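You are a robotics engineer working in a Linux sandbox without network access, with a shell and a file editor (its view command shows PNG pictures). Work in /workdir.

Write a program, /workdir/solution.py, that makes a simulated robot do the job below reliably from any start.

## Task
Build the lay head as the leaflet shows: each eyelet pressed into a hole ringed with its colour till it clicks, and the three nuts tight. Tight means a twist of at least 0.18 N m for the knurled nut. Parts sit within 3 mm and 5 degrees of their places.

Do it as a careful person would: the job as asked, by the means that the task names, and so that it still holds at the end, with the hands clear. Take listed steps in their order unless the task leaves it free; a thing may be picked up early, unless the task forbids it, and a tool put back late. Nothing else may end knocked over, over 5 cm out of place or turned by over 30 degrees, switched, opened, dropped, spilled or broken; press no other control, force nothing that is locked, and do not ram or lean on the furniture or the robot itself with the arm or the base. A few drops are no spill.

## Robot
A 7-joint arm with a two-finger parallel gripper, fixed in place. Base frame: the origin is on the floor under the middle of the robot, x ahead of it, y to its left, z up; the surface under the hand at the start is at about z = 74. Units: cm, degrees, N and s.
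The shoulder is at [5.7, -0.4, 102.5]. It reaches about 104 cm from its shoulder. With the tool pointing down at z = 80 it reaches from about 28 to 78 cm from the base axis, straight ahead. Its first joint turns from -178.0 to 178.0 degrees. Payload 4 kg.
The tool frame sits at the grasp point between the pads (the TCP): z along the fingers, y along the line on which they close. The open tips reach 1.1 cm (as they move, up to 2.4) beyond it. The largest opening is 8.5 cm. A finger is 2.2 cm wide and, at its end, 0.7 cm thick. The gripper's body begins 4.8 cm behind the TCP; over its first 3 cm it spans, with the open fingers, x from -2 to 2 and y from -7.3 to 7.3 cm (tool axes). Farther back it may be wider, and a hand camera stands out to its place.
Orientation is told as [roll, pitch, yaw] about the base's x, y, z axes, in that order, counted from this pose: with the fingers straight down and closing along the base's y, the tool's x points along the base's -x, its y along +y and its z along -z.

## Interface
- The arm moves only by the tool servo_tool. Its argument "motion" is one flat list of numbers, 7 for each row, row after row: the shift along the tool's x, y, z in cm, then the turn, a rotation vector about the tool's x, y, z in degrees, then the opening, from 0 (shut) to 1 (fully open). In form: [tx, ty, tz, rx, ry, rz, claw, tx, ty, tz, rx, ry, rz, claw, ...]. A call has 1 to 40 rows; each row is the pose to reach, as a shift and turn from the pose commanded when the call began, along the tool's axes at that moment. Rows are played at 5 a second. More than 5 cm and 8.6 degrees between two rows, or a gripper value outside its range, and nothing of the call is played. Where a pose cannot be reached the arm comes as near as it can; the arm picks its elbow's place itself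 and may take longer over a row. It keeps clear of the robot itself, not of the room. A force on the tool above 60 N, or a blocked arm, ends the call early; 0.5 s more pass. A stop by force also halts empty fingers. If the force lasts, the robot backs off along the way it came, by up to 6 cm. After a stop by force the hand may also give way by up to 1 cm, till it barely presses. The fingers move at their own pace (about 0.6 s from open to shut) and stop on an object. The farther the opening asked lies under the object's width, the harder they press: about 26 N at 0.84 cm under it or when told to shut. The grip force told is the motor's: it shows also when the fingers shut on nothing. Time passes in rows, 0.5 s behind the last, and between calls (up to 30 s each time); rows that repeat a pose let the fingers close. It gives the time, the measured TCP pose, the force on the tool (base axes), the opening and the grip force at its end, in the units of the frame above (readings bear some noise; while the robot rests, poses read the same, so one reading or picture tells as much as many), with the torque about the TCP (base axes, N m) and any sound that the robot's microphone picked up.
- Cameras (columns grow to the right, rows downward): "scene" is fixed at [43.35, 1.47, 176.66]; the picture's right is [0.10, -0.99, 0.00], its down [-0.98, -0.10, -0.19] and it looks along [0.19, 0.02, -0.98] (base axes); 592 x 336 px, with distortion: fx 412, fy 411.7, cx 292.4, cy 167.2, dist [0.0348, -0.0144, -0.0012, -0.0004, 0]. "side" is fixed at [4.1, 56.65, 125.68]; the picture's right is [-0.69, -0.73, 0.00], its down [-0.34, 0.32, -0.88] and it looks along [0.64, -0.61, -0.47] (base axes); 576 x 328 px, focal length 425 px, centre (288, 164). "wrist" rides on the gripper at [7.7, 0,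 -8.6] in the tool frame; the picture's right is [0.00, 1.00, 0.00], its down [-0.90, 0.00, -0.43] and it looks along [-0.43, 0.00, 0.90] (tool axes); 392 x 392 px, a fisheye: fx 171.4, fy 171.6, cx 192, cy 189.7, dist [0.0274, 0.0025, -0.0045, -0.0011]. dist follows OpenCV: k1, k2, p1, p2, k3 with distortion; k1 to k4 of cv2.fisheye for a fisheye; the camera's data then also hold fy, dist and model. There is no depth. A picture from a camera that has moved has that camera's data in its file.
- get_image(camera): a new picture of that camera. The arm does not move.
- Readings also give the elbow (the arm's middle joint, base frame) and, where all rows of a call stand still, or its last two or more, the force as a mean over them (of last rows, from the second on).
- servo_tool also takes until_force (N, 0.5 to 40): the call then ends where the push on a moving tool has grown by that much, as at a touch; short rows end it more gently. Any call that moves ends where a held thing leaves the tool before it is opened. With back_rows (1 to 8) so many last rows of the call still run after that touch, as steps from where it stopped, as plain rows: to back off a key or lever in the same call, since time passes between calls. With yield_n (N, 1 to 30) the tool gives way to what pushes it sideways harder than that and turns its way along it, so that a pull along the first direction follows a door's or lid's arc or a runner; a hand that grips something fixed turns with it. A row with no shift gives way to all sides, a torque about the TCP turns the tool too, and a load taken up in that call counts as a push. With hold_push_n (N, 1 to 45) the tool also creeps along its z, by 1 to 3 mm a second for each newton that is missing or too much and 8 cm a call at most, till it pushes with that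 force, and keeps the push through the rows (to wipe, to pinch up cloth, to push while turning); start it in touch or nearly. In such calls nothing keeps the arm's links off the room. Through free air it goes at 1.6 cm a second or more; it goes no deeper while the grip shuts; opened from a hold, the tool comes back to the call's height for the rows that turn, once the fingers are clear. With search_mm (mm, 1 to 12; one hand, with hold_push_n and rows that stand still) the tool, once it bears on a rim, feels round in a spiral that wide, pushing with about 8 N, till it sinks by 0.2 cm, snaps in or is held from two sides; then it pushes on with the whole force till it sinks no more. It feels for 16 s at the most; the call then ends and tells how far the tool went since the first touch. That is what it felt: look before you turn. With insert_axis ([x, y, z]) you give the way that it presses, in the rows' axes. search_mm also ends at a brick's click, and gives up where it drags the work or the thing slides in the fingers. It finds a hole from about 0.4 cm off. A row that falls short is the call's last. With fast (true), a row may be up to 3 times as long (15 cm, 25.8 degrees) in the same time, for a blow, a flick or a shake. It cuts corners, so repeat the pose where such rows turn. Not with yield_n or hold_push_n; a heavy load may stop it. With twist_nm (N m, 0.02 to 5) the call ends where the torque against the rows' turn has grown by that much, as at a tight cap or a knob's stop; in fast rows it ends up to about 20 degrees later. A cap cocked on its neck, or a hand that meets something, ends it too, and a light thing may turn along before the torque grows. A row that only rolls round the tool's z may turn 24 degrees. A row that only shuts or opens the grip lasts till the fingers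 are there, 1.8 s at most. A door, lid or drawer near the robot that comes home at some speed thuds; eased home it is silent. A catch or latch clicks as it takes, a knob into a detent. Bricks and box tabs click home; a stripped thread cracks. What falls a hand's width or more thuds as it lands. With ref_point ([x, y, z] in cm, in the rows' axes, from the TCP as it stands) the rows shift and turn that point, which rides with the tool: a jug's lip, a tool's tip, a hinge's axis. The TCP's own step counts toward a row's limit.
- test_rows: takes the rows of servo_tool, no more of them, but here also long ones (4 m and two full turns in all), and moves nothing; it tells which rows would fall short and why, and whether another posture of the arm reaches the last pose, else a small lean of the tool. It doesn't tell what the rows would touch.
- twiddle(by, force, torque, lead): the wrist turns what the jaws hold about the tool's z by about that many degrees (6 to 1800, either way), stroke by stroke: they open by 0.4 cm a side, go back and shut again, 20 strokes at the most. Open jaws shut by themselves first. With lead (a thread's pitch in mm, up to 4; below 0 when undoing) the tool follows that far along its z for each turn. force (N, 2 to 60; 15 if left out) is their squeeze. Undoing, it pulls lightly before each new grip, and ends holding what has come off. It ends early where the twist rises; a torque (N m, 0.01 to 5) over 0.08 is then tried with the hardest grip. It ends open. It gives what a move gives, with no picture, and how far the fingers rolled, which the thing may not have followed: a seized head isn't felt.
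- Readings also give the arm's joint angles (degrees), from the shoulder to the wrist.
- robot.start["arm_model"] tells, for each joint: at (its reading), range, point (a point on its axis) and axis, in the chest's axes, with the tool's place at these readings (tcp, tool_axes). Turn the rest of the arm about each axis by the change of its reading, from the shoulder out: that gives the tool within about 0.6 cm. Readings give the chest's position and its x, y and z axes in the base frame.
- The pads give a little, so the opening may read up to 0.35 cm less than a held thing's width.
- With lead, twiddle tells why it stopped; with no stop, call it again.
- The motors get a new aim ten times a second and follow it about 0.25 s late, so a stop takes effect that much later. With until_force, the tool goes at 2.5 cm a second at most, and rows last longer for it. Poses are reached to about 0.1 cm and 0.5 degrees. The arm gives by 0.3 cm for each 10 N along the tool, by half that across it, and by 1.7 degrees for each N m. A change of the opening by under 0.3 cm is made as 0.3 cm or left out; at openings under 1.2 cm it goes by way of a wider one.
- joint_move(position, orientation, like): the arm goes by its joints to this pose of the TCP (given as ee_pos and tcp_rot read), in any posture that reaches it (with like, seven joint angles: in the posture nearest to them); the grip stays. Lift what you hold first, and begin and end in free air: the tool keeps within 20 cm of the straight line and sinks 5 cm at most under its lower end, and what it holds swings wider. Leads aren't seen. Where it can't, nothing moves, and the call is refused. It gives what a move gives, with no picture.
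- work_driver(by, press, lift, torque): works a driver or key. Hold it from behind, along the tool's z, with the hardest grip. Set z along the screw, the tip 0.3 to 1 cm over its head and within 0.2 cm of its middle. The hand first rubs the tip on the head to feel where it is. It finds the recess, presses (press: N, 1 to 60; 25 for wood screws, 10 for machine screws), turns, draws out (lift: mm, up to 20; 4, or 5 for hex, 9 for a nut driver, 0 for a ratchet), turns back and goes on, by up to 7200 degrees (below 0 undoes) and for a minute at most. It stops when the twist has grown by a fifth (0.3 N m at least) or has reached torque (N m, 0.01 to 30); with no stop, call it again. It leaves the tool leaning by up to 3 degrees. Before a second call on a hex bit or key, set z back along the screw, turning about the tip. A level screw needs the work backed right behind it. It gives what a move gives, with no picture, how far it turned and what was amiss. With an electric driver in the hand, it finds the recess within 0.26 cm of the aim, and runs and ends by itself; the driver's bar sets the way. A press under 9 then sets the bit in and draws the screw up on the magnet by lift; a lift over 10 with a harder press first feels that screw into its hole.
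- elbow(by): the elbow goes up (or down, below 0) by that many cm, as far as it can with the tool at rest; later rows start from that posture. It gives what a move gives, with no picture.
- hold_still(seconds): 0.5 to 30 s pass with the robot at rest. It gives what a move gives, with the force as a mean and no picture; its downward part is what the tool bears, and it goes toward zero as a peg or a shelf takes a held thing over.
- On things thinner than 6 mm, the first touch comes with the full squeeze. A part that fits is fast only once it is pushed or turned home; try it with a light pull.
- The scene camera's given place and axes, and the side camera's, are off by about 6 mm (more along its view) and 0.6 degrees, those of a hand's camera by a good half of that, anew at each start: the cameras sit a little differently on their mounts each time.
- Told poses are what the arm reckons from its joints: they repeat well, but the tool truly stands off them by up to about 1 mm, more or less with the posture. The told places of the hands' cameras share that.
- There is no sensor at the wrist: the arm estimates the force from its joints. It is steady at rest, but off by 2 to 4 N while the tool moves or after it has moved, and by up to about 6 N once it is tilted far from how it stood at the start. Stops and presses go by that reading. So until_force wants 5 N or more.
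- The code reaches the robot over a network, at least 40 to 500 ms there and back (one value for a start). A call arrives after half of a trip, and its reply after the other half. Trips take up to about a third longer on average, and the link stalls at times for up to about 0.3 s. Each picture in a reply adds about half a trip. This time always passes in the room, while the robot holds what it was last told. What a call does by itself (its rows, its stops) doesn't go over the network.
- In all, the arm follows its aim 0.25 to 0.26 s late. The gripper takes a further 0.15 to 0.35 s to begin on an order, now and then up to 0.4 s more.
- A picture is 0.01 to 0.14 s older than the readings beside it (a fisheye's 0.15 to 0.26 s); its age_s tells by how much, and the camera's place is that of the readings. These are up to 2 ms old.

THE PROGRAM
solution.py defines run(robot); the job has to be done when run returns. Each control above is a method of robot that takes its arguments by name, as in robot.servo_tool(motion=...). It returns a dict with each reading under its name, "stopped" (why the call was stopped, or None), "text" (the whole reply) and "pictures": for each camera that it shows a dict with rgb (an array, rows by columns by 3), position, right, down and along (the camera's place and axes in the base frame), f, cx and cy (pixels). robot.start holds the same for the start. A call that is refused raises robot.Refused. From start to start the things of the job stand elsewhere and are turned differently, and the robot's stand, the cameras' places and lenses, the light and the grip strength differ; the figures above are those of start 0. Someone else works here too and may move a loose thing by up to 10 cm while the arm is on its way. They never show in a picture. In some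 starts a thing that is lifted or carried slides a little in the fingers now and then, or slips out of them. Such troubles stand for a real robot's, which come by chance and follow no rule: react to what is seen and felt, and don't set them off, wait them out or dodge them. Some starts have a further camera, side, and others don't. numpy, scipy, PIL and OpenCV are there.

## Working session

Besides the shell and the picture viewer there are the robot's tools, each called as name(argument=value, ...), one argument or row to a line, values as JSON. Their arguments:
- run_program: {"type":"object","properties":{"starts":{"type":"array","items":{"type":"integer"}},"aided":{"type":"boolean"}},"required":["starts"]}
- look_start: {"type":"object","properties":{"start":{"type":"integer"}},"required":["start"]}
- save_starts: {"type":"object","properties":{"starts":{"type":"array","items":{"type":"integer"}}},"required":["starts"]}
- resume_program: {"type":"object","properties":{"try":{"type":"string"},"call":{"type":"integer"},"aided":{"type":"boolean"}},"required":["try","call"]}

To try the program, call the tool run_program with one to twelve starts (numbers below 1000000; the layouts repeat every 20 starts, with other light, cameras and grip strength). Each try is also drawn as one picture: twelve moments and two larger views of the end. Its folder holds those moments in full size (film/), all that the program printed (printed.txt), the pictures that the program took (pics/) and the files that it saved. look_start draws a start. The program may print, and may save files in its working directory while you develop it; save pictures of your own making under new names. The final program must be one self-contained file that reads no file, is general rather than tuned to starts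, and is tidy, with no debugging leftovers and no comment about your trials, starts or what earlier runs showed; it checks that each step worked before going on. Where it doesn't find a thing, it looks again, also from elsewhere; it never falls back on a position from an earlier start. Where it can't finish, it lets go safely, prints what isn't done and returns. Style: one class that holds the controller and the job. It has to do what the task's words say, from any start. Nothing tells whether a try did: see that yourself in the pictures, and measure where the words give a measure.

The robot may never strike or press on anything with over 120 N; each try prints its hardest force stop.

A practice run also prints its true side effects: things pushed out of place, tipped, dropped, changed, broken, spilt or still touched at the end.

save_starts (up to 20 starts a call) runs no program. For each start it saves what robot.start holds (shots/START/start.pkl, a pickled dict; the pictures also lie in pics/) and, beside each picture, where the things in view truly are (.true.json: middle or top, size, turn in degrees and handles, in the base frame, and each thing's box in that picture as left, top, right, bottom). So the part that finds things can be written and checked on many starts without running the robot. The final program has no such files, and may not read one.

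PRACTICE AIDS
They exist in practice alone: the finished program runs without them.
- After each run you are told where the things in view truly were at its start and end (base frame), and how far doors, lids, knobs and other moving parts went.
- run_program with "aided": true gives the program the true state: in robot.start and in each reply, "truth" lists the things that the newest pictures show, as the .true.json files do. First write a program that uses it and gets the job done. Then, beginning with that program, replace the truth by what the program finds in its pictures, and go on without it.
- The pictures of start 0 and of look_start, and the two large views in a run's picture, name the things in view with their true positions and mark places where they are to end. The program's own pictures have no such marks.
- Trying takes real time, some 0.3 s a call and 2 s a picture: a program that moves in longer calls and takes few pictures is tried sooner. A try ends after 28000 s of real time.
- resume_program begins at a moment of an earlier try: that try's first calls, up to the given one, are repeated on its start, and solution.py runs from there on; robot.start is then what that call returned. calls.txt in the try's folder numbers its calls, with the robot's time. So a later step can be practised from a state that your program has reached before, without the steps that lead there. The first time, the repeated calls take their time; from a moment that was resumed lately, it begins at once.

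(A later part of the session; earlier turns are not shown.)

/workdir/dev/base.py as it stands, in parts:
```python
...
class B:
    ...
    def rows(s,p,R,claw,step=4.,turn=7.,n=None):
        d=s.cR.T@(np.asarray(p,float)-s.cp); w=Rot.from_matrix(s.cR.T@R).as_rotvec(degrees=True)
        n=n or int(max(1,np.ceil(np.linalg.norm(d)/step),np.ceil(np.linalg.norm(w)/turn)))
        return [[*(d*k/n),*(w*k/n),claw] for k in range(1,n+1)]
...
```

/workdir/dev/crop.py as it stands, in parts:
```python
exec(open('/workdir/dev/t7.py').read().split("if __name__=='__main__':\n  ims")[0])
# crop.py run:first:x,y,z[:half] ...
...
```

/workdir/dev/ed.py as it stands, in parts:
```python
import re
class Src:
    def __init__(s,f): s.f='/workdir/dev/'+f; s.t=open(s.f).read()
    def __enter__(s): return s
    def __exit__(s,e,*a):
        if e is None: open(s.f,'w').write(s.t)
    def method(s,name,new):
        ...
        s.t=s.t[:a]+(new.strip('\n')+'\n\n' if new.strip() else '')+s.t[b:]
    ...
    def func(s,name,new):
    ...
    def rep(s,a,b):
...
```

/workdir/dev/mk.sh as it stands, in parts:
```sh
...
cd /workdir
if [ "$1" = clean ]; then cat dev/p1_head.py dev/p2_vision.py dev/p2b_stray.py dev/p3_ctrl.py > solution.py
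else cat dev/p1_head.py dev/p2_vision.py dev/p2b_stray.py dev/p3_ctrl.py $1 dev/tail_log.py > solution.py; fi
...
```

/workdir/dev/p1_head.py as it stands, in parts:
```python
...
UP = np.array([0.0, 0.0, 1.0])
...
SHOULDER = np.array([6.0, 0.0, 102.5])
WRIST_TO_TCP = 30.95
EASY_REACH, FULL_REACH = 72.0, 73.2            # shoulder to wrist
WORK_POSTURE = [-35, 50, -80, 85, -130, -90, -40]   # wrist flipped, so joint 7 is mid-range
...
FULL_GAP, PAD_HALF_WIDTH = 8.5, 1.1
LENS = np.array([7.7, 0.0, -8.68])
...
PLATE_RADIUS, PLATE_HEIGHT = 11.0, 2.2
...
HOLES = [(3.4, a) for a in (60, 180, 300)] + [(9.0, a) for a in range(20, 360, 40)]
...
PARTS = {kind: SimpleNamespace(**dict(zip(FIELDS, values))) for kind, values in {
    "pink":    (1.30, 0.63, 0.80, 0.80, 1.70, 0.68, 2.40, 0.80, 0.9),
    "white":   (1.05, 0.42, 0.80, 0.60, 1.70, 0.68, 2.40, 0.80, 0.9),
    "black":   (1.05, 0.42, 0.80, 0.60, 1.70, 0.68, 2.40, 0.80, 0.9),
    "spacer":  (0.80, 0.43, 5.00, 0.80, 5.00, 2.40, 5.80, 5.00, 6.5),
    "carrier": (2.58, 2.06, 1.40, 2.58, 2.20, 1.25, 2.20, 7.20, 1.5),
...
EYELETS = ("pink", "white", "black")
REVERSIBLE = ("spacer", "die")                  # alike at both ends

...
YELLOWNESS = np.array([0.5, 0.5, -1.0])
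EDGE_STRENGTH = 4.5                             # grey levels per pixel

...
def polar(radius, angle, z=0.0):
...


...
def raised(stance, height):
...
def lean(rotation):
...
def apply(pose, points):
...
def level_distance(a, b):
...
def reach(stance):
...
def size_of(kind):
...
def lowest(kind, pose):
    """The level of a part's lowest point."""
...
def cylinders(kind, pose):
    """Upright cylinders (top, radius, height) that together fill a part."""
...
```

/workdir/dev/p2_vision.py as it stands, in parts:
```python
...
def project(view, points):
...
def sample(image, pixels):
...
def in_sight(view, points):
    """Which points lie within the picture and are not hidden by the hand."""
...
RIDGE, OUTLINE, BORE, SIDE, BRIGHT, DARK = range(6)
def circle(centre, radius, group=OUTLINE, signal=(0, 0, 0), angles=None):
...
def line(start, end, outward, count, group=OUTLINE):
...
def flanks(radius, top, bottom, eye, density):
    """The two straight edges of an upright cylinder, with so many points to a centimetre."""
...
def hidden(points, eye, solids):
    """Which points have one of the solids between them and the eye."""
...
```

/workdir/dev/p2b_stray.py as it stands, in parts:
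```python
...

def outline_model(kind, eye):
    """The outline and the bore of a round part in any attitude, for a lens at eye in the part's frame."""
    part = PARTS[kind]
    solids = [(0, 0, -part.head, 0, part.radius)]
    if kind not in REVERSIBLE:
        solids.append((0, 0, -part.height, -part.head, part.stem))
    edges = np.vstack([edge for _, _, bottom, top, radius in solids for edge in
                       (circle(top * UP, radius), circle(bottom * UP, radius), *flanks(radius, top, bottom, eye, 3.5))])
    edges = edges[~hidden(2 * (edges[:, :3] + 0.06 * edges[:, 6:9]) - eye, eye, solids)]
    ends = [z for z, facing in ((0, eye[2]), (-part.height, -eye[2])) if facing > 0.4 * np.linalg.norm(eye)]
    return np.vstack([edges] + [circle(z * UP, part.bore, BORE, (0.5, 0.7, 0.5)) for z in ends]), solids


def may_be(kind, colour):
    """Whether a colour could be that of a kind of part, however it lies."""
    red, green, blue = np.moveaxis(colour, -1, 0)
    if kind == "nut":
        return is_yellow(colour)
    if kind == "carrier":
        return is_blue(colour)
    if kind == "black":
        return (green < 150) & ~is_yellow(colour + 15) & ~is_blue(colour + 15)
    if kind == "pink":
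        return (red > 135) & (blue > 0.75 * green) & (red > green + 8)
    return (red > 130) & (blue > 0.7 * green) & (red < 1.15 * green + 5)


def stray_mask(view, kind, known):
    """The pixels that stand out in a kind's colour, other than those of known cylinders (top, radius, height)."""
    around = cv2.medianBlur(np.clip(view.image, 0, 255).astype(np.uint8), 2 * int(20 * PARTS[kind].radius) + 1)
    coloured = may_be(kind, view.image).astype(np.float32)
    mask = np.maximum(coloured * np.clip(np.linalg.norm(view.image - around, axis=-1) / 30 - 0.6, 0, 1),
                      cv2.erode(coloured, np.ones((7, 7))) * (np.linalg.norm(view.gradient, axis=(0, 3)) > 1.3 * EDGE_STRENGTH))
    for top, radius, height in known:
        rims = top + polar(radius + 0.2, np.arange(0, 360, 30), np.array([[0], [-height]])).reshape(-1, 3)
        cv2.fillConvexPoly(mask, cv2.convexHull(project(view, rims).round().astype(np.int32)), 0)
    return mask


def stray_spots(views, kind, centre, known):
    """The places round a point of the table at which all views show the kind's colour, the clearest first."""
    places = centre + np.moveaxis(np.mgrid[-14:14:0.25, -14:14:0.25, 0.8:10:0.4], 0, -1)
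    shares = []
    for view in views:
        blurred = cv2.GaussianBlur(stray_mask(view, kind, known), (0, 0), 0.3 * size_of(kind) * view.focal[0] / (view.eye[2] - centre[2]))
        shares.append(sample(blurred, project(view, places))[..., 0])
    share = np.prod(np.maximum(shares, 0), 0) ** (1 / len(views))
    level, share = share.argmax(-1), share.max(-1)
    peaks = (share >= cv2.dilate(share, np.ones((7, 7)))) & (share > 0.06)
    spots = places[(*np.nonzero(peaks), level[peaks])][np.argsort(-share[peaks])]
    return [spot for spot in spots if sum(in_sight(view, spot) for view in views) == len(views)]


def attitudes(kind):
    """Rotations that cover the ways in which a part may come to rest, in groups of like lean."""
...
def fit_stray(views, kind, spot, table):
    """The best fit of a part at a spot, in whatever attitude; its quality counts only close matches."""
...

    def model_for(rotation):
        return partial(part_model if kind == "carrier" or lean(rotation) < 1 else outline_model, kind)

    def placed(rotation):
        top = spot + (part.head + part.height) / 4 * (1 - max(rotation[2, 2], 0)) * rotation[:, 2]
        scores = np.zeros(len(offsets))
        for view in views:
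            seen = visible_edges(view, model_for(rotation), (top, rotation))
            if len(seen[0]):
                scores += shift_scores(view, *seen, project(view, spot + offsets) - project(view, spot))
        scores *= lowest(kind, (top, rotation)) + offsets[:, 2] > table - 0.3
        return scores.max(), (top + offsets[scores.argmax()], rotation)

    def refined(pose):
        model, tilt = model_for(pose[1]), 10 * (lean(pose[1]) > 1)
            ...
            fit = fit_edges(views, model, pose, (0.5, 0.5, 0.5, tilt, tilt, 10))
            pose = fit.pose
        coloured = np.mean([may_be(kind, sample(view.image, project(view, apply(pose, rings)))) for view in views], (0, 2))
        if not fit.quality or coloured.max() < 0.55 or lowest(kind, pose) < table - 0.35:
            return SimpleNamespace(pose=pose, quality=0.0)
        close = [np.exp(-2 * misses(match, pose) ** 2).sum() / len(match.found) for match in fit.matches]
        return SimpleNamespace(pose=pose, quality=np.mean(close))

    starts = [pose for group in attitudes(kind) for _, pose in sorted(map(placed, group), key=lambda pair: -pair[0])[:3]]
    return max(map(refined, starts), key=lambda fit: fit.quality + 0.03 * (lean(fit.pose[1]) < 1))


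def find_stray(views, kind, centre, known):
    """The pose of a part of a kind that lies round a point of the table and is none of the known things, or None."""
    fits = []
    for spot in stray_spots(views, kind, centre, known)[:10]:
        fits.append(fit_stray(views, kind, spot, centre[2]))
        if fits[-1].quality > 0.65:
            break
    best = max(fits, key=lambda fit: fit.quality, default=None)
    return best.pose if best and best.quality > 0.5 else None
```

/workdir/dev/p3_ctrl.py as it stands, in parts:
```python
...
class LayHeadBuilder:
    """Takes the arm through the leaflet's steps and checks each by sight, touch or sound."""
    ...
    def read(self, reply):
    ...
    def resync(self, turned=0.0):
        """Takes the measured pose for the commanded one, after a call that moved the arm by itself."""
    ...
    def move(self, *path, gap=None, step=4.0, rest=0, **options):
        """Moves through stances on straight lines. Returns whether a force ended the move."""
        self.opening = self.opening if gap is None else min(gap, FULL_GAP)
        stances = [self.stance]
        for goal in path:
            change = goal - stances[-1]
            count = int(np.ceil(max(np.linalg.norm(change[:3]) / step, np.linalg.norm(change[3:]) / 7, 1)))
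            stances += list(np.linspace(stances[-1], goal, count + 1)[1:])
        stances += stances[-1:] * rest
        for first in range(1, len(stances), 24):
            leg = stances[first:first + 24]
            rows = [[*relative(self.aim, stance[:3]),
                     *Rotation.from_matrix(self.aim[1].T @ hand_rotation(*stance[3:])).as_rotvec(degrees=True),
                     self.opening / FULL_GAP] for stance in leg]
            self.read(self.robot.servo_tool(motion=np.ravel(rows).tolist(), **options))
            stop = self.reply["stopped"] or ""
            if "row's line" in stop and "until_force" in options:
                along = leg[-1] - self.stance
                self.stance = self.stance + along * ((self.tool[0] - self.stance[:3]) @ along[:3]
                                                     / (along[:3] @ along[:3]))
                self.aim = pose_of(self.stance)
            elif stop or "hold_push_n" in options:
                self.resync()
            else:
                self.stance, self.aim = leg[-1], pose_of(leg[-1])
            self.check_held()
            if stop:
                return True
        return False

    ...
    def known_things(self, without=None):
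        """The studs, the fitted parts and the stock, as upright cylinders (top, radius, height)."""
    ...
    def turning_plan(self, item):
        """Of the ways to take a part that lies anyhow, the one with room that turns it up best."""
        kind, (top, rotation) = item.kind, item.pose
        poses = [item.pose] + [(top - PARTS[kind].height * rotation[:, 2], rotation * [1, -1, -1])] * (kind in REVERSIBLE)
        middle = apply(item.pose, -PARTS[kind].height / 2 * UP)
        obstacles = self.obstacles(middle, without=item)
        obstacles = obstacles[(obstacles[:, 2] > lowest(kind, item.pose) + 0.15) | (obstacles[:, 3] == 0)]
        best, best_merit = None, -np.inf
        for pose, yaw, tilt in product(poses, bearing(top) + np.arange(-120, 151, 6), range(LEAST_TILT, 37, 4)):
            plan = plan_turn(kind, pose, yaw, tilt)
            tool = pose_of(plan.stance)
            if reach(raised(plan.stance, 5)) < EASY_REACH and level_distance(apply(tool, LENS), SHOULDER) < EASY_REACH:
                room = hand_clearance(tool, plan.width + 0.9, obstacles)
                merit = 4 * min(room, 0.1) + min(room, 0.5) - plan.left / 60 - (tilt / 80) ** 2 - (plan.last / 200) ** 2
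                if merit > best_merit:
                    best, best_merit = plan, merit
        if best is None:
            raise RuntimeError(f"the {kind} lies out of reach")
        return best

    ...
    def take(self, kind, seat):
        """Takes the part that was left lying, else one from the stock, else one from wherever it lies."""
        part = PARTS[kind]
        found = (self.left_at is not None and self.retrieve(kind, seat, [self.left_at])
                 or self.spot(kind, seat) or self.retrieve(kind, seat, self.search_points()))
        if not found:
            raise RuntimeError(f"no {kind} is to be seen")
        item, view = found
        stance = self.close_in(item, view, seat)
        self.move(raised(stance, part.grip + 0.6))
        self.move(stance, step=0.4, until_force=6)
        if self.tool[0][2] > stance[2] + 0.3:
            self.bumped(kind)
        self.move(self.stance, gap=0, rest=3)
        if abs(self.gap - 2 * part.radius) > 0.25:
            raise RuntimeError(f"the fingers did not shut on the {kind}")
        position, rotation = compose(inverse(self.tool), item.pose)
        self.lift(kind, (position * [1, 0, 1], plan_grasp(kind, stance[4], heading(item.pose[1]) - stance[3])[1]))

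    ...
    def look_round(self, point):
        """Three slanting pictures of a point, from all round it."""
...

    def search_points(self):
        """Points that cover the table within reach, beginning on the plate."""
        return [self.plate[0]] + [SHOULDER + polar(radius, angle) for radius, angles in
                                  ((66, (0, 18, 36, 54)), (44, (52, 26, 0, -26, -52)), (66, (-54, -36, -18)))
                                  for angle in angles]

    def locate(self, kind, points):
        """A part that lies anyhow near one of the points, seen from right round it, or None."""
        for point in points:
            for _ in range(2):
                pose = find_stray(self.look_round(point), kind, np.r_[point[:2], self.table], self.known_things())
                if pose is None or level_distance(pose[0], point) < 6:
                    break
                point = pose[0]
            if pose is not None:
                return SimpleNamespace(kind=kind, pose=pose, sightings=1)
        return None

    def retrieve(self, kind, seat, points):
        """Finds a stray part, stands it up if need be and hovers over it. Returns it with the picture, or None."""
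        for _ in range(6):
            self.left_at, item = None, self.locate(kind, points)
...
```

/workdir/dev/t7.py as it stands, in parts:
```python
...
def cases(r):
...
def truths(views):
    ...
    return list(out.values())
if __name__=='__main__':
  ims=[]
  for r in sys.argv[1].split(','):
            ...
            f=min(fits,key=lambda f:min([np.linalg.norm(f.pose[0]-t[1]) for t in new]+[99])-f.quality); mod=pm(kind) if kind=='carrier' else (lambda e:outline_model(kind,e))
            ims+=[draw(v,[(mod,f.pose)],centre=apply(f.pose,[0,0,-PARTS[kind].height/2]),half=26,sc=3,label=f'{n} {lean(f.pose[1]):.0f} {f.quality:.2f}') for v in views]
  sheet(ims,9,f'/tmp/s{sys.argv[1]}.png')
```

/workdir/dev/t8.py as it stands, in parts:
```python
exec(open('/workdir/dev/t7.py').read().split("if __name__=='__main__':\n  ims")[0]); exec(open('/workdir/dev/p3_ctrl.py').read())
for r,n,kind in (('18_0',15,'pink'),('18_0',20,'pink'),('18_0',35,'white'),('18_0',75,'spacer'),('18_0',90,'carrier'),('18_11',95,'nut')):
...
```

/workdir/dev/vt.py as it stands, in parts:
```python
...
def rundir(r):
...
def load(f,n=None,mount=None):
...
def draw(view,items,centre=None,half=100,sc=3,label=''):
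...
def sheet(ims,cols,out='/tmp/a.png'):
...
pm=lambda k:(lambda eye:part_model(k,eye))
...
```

View /tmp/a.png

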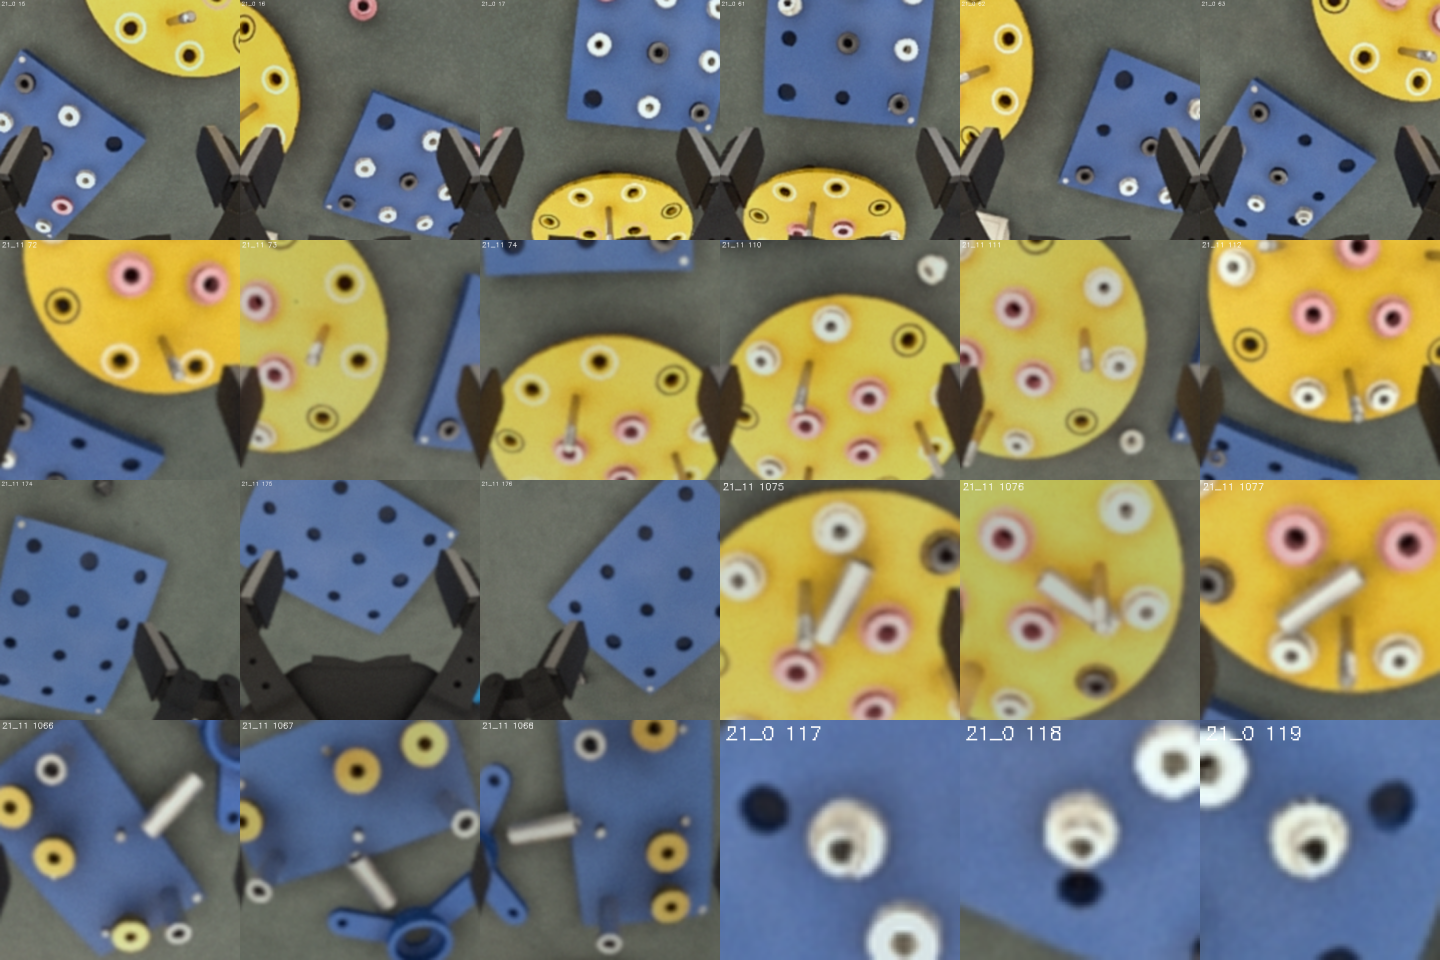

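```bash
cd /workdir/dev; cat > t9.py <<'EOF'
exec(open('/workdir/dev/t7.py').read().split("if __name__=='__main__':\n  ims")[0]); exec(open('/workdir/dev/p3_ctrl.py').read())
def builder(raw):
    b=LayHeadBuilder.__new__(LayHeadBuilder); b.plate=raw['plate']; b.table=raw['table']; b.fitted=raw['fitted']; b.stock=[SimpleNamespace(**i) for i in raw.get('stock',[])]; b.bumps=[]; b.held=None
    return b
if __name__=='__main__':
  ims=[]
  for a in sys.argv[1:]:
    r,n,kind,c=a.split(':'); c=np.array(c.split(','),float); views=[load(r,int(n)+k) for k in range(3)]; b=builder(views[0].raw)
    centre=np.r_[np.mean([v.tool[0] for v in views],0)[:2],b.table]
    spots=stray_spots(views,kind,centre,b.known_things()); d=[np.linalg.norm(s-c) for s in spots]
    print(a,len(spots),np.round(d[:12],1))
    for i in np.argsort(d)[:1]:
        f=fit_stray(views,kind,spots[i],b.table); print('   ',spots[i],apply(f.pose,-UP*PARTS[kind].height/2),lean(f.pose[1]).round(),round(f.quality,2))
        mod=pm(kind) if kind=='carrier' or lean(f.pose[1])<1 else (lambda e:outline_model(kind,e))
        ims+=[draw(v,[(mod,f.pose)],centre=c,half=28,sc=4,label=f'{n} {lean(f.pose[1]):.0f} {f.quality:.2f}') for v in views]
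    for v in views:
        m=SimpleNamespace(**vars(v)); m.image=np.repeat(stray_mask(v,kind,b.known_things())[...,None]*255,3,2); ims.append(draw(m,[],centre=c,half=28,sc=4))
  sheet(ims,6)
EOF
python3 t9.py 21_11:1066:spacer:66,-20.3,75.2 21_11:1075:spacer:64.8,10.6,76.9 21_11:1132:spacer:43.9,3.8,78 18_11:80:spacer:62.9,-4.8,76.9 21_0:117:white:67.4,33.5,76.5 18_11:60:black:68.8,18,74.9
```

```text
21_11:1066:spacer:66,-20.3,75.2 1 [0.5]
    [ 66.04 -20.48  75.67] [ 66.02 -20.57  75.5 ] 79.0 0.47
21_11:1075:spacer:64.8,10.6,76.9 1 [0.5]
    [64.84 10.15 76.87] [64.73 10.71 76.86] 98.0 0.41
21_11:1132:spacer:43.9,3.8,78 1 [1.3]
    [43.72  3.87 79.27] [43.86  3.79 76.56] 0.0 0.66
18_11:80:spacer:62.9,-4.8,76.9 5 [ 1.7  3.9  8.4  7.8 17. ]
    [62.35 -5.34 78.45] [62.42 -4.59 77.45] 70.0 0.39
21_0:117:white:67.4,33.5,76.5 1 [0.5]
    [67.51 33.62 76.  ] [67.38 33.53 76.52] 178.0 0.73
18_11:60:black:68.8,18,74.9 17 [ 0.7  6.3  7.9  5.8 11.3  7.9  7.6  8.4  5.8 11.7 10.   9.8]
    [68.86 17.43 75.25] [68.65 17.05 75.99] 23.0 0.37
```

View /tmp/a.png

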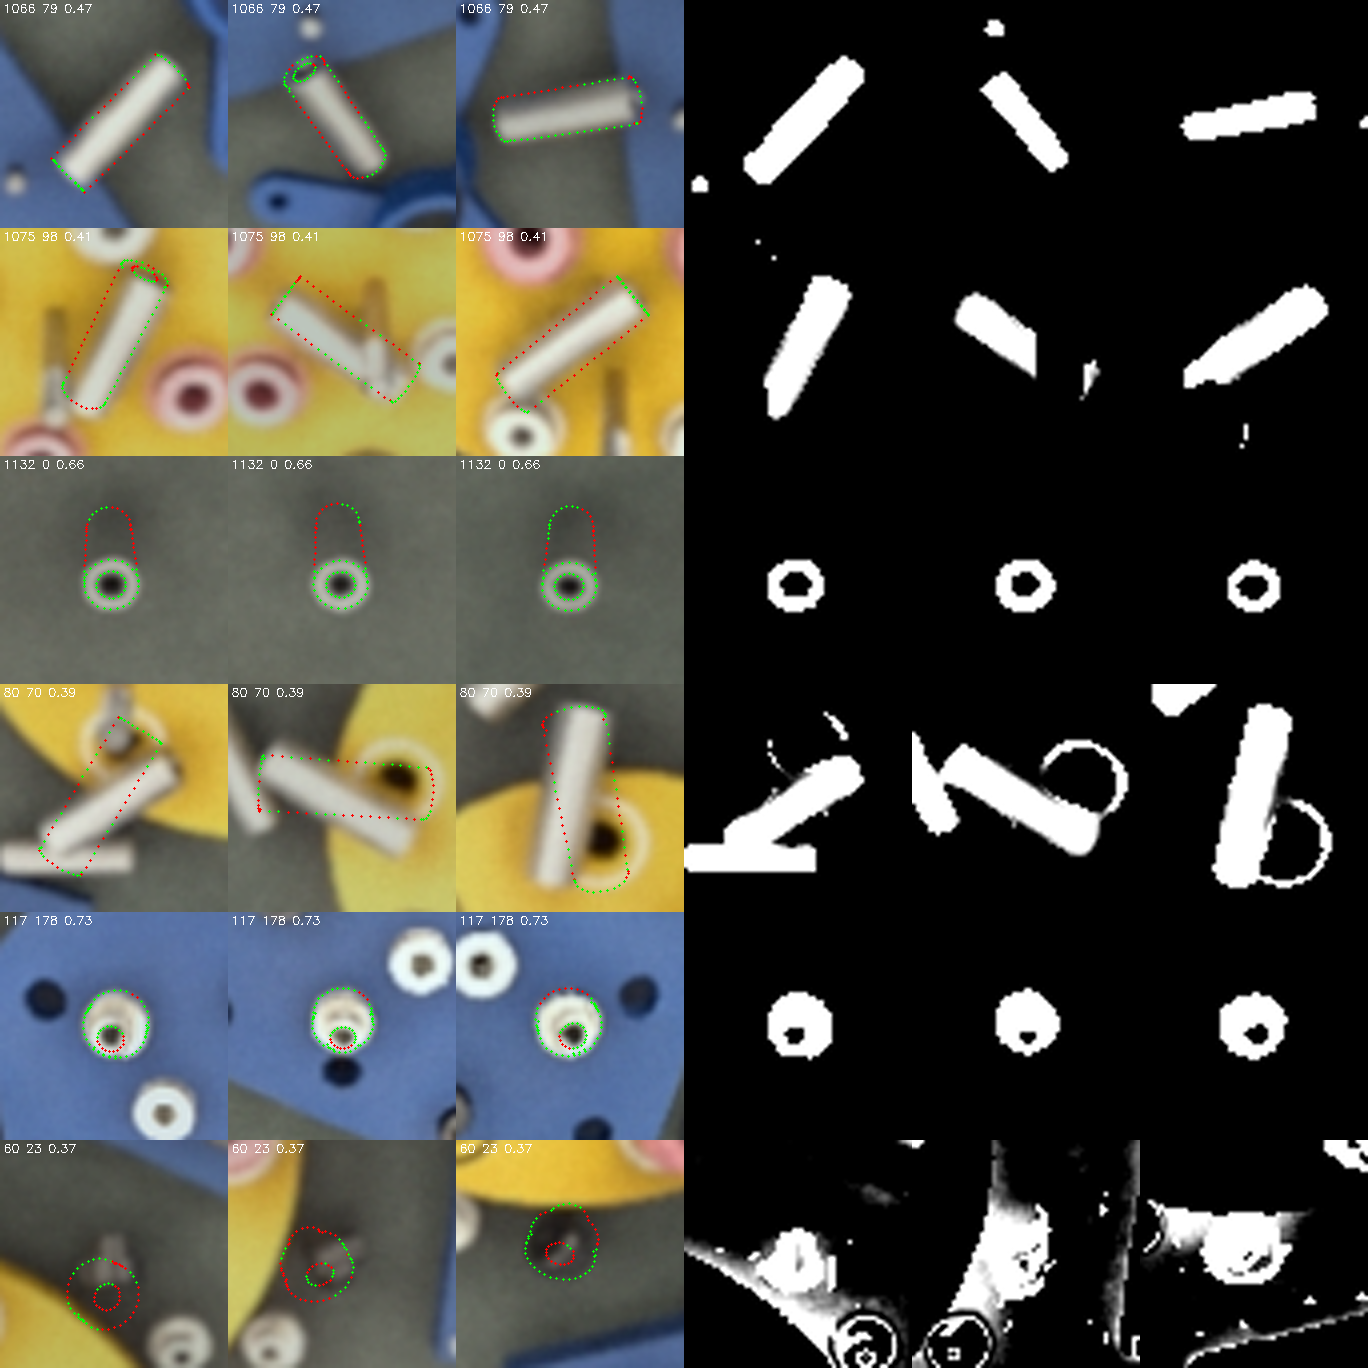

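```bash
cd /workdir/dev; python3 - <<'EOF'
from ed import Src
with Src('p1_head.py') as s:
    s.rep('''REVERSIBLE = ("spacer", "die")                  # alike at both ends''','''STEEL = ("spacer", "die")                       # polished, and alike at both ends''')
    s.rep("EASY_REACH, FULL_REACH = 72.0, 73.2            # shoulder to wrist","LEAST_REACH, EASY_REACH, FULL_REACH = 34.0, 72.0, 73.2      # shoulder to wrist")
with Src('p2b_stray.py') as s:
    s.func('outline_model','''
def outline_model(kind, eye):
    """The outline and the bore of an eyelet or a nut in any attitude, for a lens at eye in the part's frame."""
    part = PARTS[kind]
    solids = [(0, 0, -part.head, 0, part.radius), (0, 0, -part.height, -part.head, part.stem)]
    edges = np.vstack([edge for _, _, bottom, top, radius in solids for edge in
                       (circle(top * UP, radius), circle(bottom * UP, radius), *flanks(radius, top, bottom, eye, 3.5))])
    edges = edges[~hidden(2 * (edges[:, :3] + 0.06 * edges[:, 6:9]) - eye, eye, solids)]
    ends = [z for z, facing in ((0, eye[2]), (-part.height, -eye[2])) if facing > 0.4 * np.linalg.norm(eye)]
    return np.vstack([edges] + [circle(z * UP, part.bore, BORE, BRIGHTNESS) for z in ends]), solids


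def gleam_model(kind, up, eye):
    """The edges of the stripe in which a lying steel part mirrors the ceiling; up and eye are in the part's frame."""
    part = PARTS[kind]
    middle = np.angle(np.sign(up[0] + 1j * up[1]) + np.sign(eye[0] + 1j * eye[1]), deg=True)
    edges = [line(polar(part.radius, middle + side), polar(part.radius, middle + side, -part.height),
                  polar(1.0, middle + 3 * side), int(5 * part.height), SIDE) for side in (-45, 45)]
    edges += [circle(z * UP, part.radius, angles=middle + np.linspace(-35, 35, int(12 * part.radius)))
              for z in (0, -part.height)]
    return np.vstack(edges), [(0, 0, -part.height, 0, part.radius)]


def stray_model(kind, rotation):
    if kind == "carrier" or lean(rotation) < 1:
        return partial(part_model, kind)
    return partial(gleam_model, kind, rotation[2]) if kind in STEEL else partial(outline_model, kind)
''')
    s.rep("np.angle(np.sign(up[0] + 1j * up[1]) + np.sign(eye[0] + 1j * eye[1]), deg=True)","np.angle(sum(np.exp(1j * np.arctan2(y, x)) for x, y, _ in (up, eye)), deg=True)")
    s.rep('''    def model_for(rotation):
        return partial(part_model if kind == "carrier" or lean(rotation) < 1 else outline_model, kind)

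''','')
    s.t=s.t.replace("model_for(","stray_model(kind, ").replace("kind not in REVERSIBLE","kind not in STEEL")
    s.func('stray_spots','''
def stray_spots(views, kind, centre, known):
    """The places round a point of the table at which the views agree on the kind's colour, the clearest first."""
    places = centre + np.moveaxis(np.mgrid[-18:18:0.25, -18:18:0.25, 0.8:10:0.4], 0, -1)
    product_, count = 1.0, 0
    for view in views:
        blur = 0.3 * size_of(kind) * view.focal[0] / (view.eye[2] - centre[2])
        shares = sample(cv2.GaussianBlur(stray_mask(view, kind, known), (0, 0), blur), project(view, places))[..., 0]
        seen = in_sight(view, places[1::3, 1::3]).repeat(3, 0).repeat(3, 1)
        product_, count = product_ * np.where(seen, np.maximum(shares, 0), 0.2), count + seen
    shares = product_ ** (1 / len(views)) * (count > 1)
    level, share = shares.argmax(-1), shares.max(-1)
    peaks = (share >= cv2.dilate(share, np.ones((9, 9)))) & (share > 0.06)
    return places[(*np.nonzero(peaks), level[peaks])][np.argsort(-share[peaks])]
''')
    s.t=s.t.replace("product_","joint")
    s.rep("fits.append(fit_stray(views, kind, spot, centre[2]))","fits.append(fit_stray([view for view in views if in_sight(view, spot)] or views, kind, spot, centre[2]))")
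    s.rep("        if fits[-1].quality > 0.65:","        if fits[-1].quality > 0.65:")
    s.rep('''    """The pose of a part of a kind that lies round a point of the table and is none of the known things, or None."""
    fits = []''','''    """The best fit of a part of a kind that lies round a point of the table and is none of the known things."""
    fits = [SimpleNamespace(pose=None, quality=0.0)]''')
    s.rep('''    best = max(fits, key=lambda fit: fit.quality, default=None)
    return best.pose if best and best.quality > 0.5 else None''','''    return max(fits, key=lambda fit: fit.quality)''')
with Src('p1_head.py') as s:
    s.rep("EDGE_STRENGTH = 4.5 ","BRIGHTNESS = np.array([0.5, 0.7, 0.5])\nEDGE_STRENGTH = 4.5 ")
with Src('p3_ctrl.py') as s:
    s.t=s.t.replace("REVERSIBLE","STEEL")
EOF
cat > t10.py <<'EOF'
exec(open('/workdir/dev/t9.py').read().split("if __name__=='__main__':\n  ims=[]\n  for a")[0])
from multiprocessing import Pool
def triples(r):
    last=0; kind=None
    for l in open(rundir(r)+'/short.log'):
        s=l.strip(); m=re.search(r'PIC v(\d+)',s)
        if m: last=int(m[1])
        if s.startswith('> locate'): kind=s.split()[2]
        if s.startswith('> look_round'): p=np.array(re.search(r'\[(.*?)\]',s)[1].split(),float)
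        if s.startswith('< look_round'): yield r,last-2,kind,p
def one(c):
    r,n,kind,p=c; views=[load(r,n+k) for k in range(3)]; b=builder(views[0].raw); known=b.known_things(); T=truths(views)
    if r.startswith('18'):
        before=truths([load(r,k) for k in range(n-5,n)])
        new=[t for t in T if t[0]==kind and not any(np.linalg.norm(t[1]-q[1])<0.3 for q in before)]
        known+=[(c+[0,0,PARTS[k].height/2],PARTS[k].radius+0.1,PARTS[k].height) for k,c,tl in T if not any(c is t[1] for t in new) and k!='carrier']
        if kind not in EYELETS: known+=[(apply(b.plate,polar(*h)),1.2,0.1) for h in HOLES]
    S=[t for t in T if t[0]==kind and level_distance(t[1],p)<18 and not any(level_distance(t[1],k[0])<0.7 for k in known)]
    t0=time.time(); f=find_stray(views,kind,np.r_[p[:2],b.table],known); dt=time.time()-t0
    if f.pose is None or f.quality<0.45:
        return f'{r}:{n}:{kind} MISS q {f.quality:.2f} '+' '.join(f"{','.join(map(str,t[1]))} tilt {t[2]} off {level_distance(t[1],p):.0f}" for t in S) if S or kind=='nut' else ''
    c=apply(f.pose,-UP*PARTS[kind].height/2); t=min(S,key=lambda t:np.linalg.norm(t[1]-c),default=None); L=lean(f.pose[1])
    if t is None or np.linalg.norm(t[1]-c)>2: return f'{r}:{n}:{kind}:{",".join(map(str,c.round(1)))} ?    q {f.quality:.2f} lean {L:.0f} {dt:.0f}s'
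    e=min(abs(L-t[2]),abs(180-L-t[2]) if kind in STEEL else 999); ok=e<12 and (np.linalg.norm(t[1]-c)<0.45 or kind=='carrier')
    return f'{r}:{n}:{kind}:{",".join(map(str,t[1]))} {"ok  " if ok else "BAD "} q {f.quality:.2f} lean {L:.0f}/{t[2]} d {(c-t[1]).round(1)} off {level_distance(t[1],p):.0f} {dt:.0f}s'
if __name__=='__main__':
    cs=[]
    for r in sys.argv[1].split(','):
        cs+=[(r,n,k,p) for k,p,n in cases(r)] if r.startswith('18') else [c for c in triples(r) if r!='21_11' or c[1]<200 or 1060<c[1]<1140]
    if len(sys.argv)>2: cs=[c for c in cs if c[2] in sys.argv[2]]
    with Pool(2) as P: print('\n'.join(filter(None,P.map(one,cs,1))))
EOF
export OMP_NUM_THREADS=1 OPENBLAS_NUM_THREADS=1; time python3 t10.py 18_0,18_11,21_11 spacer,die,nut,carrier
```

```text
18_0:75:spacer:66.3,-12.0,74.7 ok   q 0.79 lean 91/90 d [-0.1  0.  -0.1] off 7 2s
18_0:80:spacer:81.1,4.8,78.0 ?    q 0.70 lean 60 2s
18_0:85:spacer:56.2,-6.4,74.7 ok   q 0.76 lean 89/90 d [-0.1  0.1 -0. ] off 4 2s
18_0:90:carrier:67.9,-2.2,78.1 ok   q 0.76 lean 15/15 d [-1.5  0.3  0.2] off 3 40s
18_0:95:nut:59.3,-10.3,75.0 ?    q 0.79 lean 0 3s
18_0:102:nut:59.3,-10.4,75.0 ?    q 0.80 lean 0 16s
18_0:107:nut:59.0,-14.2,75.8 ?    q 0.82 lean 0 15s
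18_0:112:die:58.3,-33.3,75.4 ok   q 0.79 lean 0/180 d [-0.1  0.1 -0. ] off 12 2s
18_11:75:spacer:62.4,-9.0,74.7 ok   q 0.87 lean 89/90 d [ 0.  -0.1  0.2] off 5 2s
18_11:80:spacer:62.9,-4.8,76.9 ok   q 0.69 lean 91/90 d [-0.1 -0.   0.1] off 5 2s
18_11:85:spacer:60.3,-20.4,75.5 ok   q 0.91 lean 91/90 d [-0.  -0.1  0.2] off 6 2s
18_11:90:carrier:71.6,-7.4,76.2 ok   q 0.81 lean 19/19 d [-1.6  0.   0.2] off 4 18s
18_11:95:nut:65.7,-11.3,75.3 ?    q 0.79 lean 59 5s
18_11:100:nut:61.8,3.8,77.3 ?    q 0.76 lean 0 8s
18_11:105:nut:65.6,-11.4,75.3 ?    q 0.57 lean 65 17s
18_11:110:die:83.6,5.1,81.3 ?    q 0.66 lean 43 1s
21_11:1066:spacer:66.0,-20.3,75.2 ok   q 0.80 lean 100/101 d [ 0.  -0.3  0.3] off 4 2s
21_11:1075:spacer:64.8,10.6,76.9 ok   q 0.78 lean 91/90 d [ 0.2 -0.2  0.2] off 2 3s
21_11:1093:spacer:64.8,10.6,76.9 ok   q 0.76 lean 90/90 d [ 0.3 -0.3  0.2] off 5 1s
21_11:1096:spacer:90.9,-0.7,82.5 ?    q 0.71 lean 59 2s
21_11:1099:spacer:64.8,10.6,76.9 ok   q 0.92 lean 91/90 d [ 0.1 -0.1  0.2] off 11 1s
21_11:1111:spacer:27.1,0.1,76.2 ?    q 0.62 lean 88 2s
21_11:1114:spacer:65.3,9.7,75.8 ?    q 0.82 lean 68 2s
21_11:1117:spacer:66.0,-20.3,75.6 ?    q 0.79 lean 75 1s
21_11:1123:spacer:48.9,-60.5,85.1 ?    q 0.67 lean 84 1s
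21_11:1126:spacer:66.1,-20.3,74.8 ?    q 0.71 lean 89 1s
21_11:1129:spacer:66.0,-20.3,75.2 ok   q 0.81 lean 100/101 d [ 0.  -0.2  0.2] off 3 2s
21_11:1132:spacer:43.8,3.9,76.5 ok   q 0.66 lean 0/180 d [ 0.1 -0.1  0.1] off 1 3s
real	1m25.408s
user	2m43.800s
sys	0m2.046s
```

```bash
cd /workdir/dev; python3 - <<'EOF'
from ed import Src
with Src('p2b_stray.py') as s:
    s.func('stray_mask','''
def stray_mask(view, kind, known):
    """The pixels that stand out in a kind's colour, other than those on paper or on known cylinders."""
    around = cv2.medianBlur(np.clip(view.image, 0, 255).astype(np.uint8), 2 * int(20 * PARTS[kind].radius) + 1)
    coloured = (may_be(kind, view.image) & (around.min(-1) < 135)).astype(np.float32)
    contrast = np.clip(np.linalg.norm(view.image - around, axis=-1) / 30 - 0.6, 0, 1)
    textured = np.linalg.norm(view.gradient, axis=(0, 3)) > 1.3 * EDGE_STRENGTH
    mask = np.maximum(coloured * contrast, cv2.erode(coloured, np.ones((7, 7))) * textured)
    for top, radius, height in known:
        rims = top + polar(radius + 0.2, np.arange(0, 360, 30), np.array([[0], [-height]])).reshape(-1, 3)
        cv2.fillConvexPoly(mask, cv2.convexHull(project(view, rims).round().astype(np.int32)), 0)
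    return mask
''')
    s.func('find_stray','''
def find_strays(views, kind, plate, known):
    """Fits of the parts of a kind that the views show resting within reach, other than the known things."""
    table = plate[2] - PLATE_HEIGHT
    centre = np.r_[np.mean([view.tool[0][:2] for view in views], 0), table]
    spots = [spot for spot in stray_spots(views, kind, centre, known) if 27 < level_distance(spot, SHOULDER) < 85]
    for spot in spots[:10]:
        fit = fit_stray([view for view in views if in_sight(view, spot)] or views, kind, spot, table)
        if fit.quality > 0.52 and (lowest(kind, fit.pose) < table + 2.6 or level_distance(spot, plate) < PLATE_RADIUS):
            yield fit
''')
    s.rep('''        scores *= lowest(kind, (top, rotation)) + offsets[:, 2] > table - 0.3
        return scores.max(), (top + offsets[scores.argmax()], rotation)
''','''        scores *= lowest(kind, (top, rotation)) + offsets[:, 2] > table - 0.3
        return [(scores[level].max(), (top + offsets[level][scores[level].argmax()], rotation))
                for level in (offsets[:, 2] < -0.4, np.abs(offsets[:, 2]) <= 0.4, offsets[:, 2] > 0.4)]
''')
    s.rep('''    starts = [pose for group in attitudes(kind) for _, pose in sorted(map(placed, group), key=lambda pair: -pair[0])[:3]]
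''','''    starts = [pose for group in attitudes(kind)
              for _, pose in sorted(sum(map(placed, group), []), key=lambda pair: -pair[0])[:4]]
''')
with Src('t10.py') as s:
    s.rep("f=find_stray(views,kind,np.r_[p[:2],b.table],known)","f=next(find_strays(views,kind,b.plate[0],known),SimpleNamespace(pose=None,quality=0))")
with Src('p3_ctrl.py') as s:
    s.rep('''                     self.opening / FULL_GAP] for stance in leg]
            self.read(self.robot.servo_tool(motion=np.ravel(rows).tolist(), **options))
''','''                     self.opening / FULL_GAP] for stance in leg]
            parts = int(np.linalg.norm(rows[0][3:6]) // 8) + 1
            rows[:1] = [[*np.multiply(rows[0][:6], count / parts), rows[0][6]] for count in range(1, parts + 1)]
            self.read(self.robot.servo_tool(motion=np.ravel(rows).tolist(), **options))
            if any(name.startswith("out of reach") for name in self.reply):
                self.resync()
                raise RuntimeError("the arm fell short")
''')
    s.method('locate','''
    def locate(self, kind, points):
        """A part that lies anyhow near one of the points, seen from right round it, or None."""
        def strays(point):
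            return find_strays(self.look_round(point), kind, self.plate[0], self.known_things())

        for point in points:
            for fit in strays(point):
                place = fit.pose[0]
                if level_distance(place, point) > 6:
                    fit = next((again for again in strays(place) if level_distance(again.pose[0], place) < 6), None)
                if fit:
                    return SimpleNamespace(kind=kind, pose=fit.pose, sightings=1)
        return None
''')
    s.method('search_points','''
    def search_points(self):
        """Points that cover the table within reach, the nearest to the plate first; then points between them."""
        rings = [[SHOULDER + polar(radius, angle) for radius, angles in grid for angle in angles] for grid in (
            [(66, range(-54, 55, 18)), (44, range(-52, 53, 26))], [(56, range(-50, 51, 20)), (66, range(-27, 28, 18))])]
        return [point for ring in rings for point in sorted(ring, key=lambda point: level_distance(point, self.plate[0]))]
''')
    s.rep("            if reach(raised(plan.stance, 5)) < EASY_REACH and level_distance(apply(tool, LENS), SHOULDER) < EASY_REACH:","            if LEAST_REACH < reach(raised(plan.stance, 5)) < EASY_REACH > level_distance(apply(tool, LENS), SHOULDER):")
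    s.rep('''            raise RuntimeError(f"no {kind} is to be seen")''','''            raise LookupError(f"no {kind} is to be seen")''')
EOF
grep -h "out of reach" ../runs/01[4-7]*/short.log | cut -c1-50 | wc -l;  grep -h "out of reach" ../runs/021*/short.log | sed 's/.*out of reach/oor/' | cut -c1-150 | sort | uniq -c | sort -rn | head -20
export OMP_NUM_THREADS=1 OPENBLAS_NUM_THREADS=1; time python3 t10.py 18_0,18_11,21_0,21_11 > /tmp/o.txt; grep -c " ok " /tmp/o.txt; grep -v " ok " /tmp/o.txt
```

```text
0
      2 oor, approached as far as the arm can': 'row 1 (row 1: joint 4 at its end (1 is at the shoulder); short by 0.7 cm and 0.0 degrees)'}
      1 oor, approached as far as the arm can': 'row 3 (row 3: joint 4 at its end (1 is at the shoulder); short by 0.4 cm and 0.0 degrees)'}
      1 oor, approached as far as the arm can': 'row 17 (row 17: joint 4 at its end (1 is at the shoulder); short by 1.1 cm and 1.0 degrees)'}
      1 oor, approached as far as the arm can': 'row 15 (row 15: joint 4 at its end (1 is at the shoulder); short by 0.5 cm and 7.0 degrees)'}
56
18_0:35:white:65.7,17.4,74.9 ?    q 0.84 lean 59 4s
18_0:50:white:60.1,5.6,76.6 ?    q 0.81 lean 35 4s
18_0:55:white:60.1,5.6,76.6 ?    q 0.81 lean 37 3s
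18_0:80:spacer:81.1,4.7,78.0 ?    q 0.71 lean 59 1s
18_0:95:nut:59.3,-10.3,75.0 ?    q 0.79 lean 0 3s
18_0:102:nut:59.3,-10.4,75.0 ?    q 0.80 lean 0 12s
18_0:107:nut:59.0,-14.2,75.8 ?    q 0.82 lean 0 22s
18_11:35:white:69.8,29.2,75.5 ?    q 0.77 lean 0 3s
18_11:50:white:70.1,9.4,77.2 ?    q 0.74 lean 174 4s
18_11:55:white:70.1,9.4,77.2 ?    q 0.70 lean 173 4s
18_11:60:black MISS q 0.00 68.8,18.0,74.9 tilt 63 off 0
18_11:95:nut:65.7,-11.3,75.3 ?    q 0.79 lean 59 8s
18_11:100:nut:61.8,3.8,77.3 ?    q 0.76 lean 0 10s
18_11:105:nut:65.6,-11.4,75.3 ?    q 0.57 lean 65 4s
21_0:61:white:58.4,32.6,76.5 ?    q 0.80 lean 177 2s
21_0:70:white:58.5,32.6,76.5 ?    q 0.76 lean 179 5s
21_0:73:white:58.5,32.6,76.5 ?    q 0.75 lean 178 3s
21_0:76:white:40.4,5.2,74.8 ?    q 0.82 lean 0 4s
21_0:85:white:73.9,25.3,75.1 ?    q 0.67 lean 93 3s
21_0:88:white:73.9,25.2,75.1 ?    q 0.70 lean 89 3s
21_0:91:white:41.6,2.4,75.0 ?    q 0.79 lean 61 4s
21_0:94:white:41.3,2.8,74.8 ?    q 0.80 lean 0 3s
21_0:99:white:44.4,9.6,74.9 ?    q 0.86 lean 58 5s
21_0:102:white:44.4,9.5,75.0 ?    q 0.80 lean 60 4s
21_0:105:white:41.7,2.9,74.8 ?    q 0.87 lean 3 5s
21_0:114:white:67.4,33.5,76.5 BAD  q 0.72 lean 0/180 d [-0.   0.  -0.9] off 6 4s
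21_11:15:pink:66.4,7.2,77.2 ?    q 0.70 lean 180 5s
21_11:51:white:58.6,24.2,76.1 BAD  q 0.64 lean 113/100 d [0.1 0.  0.2] off 8 3s
21_11:90:white:69.4,18.7,74.7 ?    q 0.75 lean 0 3s
21_11:95:white:77.3,16.6,75.0 ?    q 0.78 lean 173 3s
21_11:98:white:77.2,16.6,75.1 ?    q 0.76 lean 174 3s
21_11:101:white:42.6,6.0,74.8 ?    q 0.80 lean 0 3s
21_11:133:white:62.9,-3.3,76.9 BAD  q 0.55 lean 70/84 d [ 0.1 -0.2 -0.1] off 9 3s
21_11:136:white:62.9,-3.3,76.9 BAD  q 0.55 lean 122/84 d [-0.2  0.1  0.2] off 10 3s
21_11:139:white MISS q 0.00 62.9,-3.3,76.9 tilt 84 off 0
21_11:162:black:44.2,4.4,74.8 BAD  q 0.68 lean 23/0 d [ 0.3 -0.   0.1] off 1 4s
21_11:174:black:56.2,30.2,75.8 ?    q 0.57 lean 92 2s
21_11:196:black:71.0,-12.3,77.4 ?    q 0.58 lean 95 22s
21_11:199:black:86.1,-8.9,75.8 ?    q 0.61 lean 119 8s
21_11:1061:black:68.8,-4.8,75.7 ?    q 0.62 lean 114 4s
21_11:1096:spacer:64.8,10.6,76.9 BAD  q 0.91 lean 90/90 d [ 0.3 -0.3  0.3] off 13 2s
21_11:1111:spacer:61.3,2.0,82.2 ?    q 0.94 lean 62 2s
21_11:1114:spacer:65.3,9.7,75.8 ?    q 0.82 lean 68 1s
21_11:1126:spacer:66.1,-20.3,74.8 ?    q 0.71 lean 91 2s
21_11:1132:spacer:61.3,11.2,80.6 ?    q 0.62 lean 60 2s
real	4m38.814s
user	9m3.053s
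sys	0m7.385s
```

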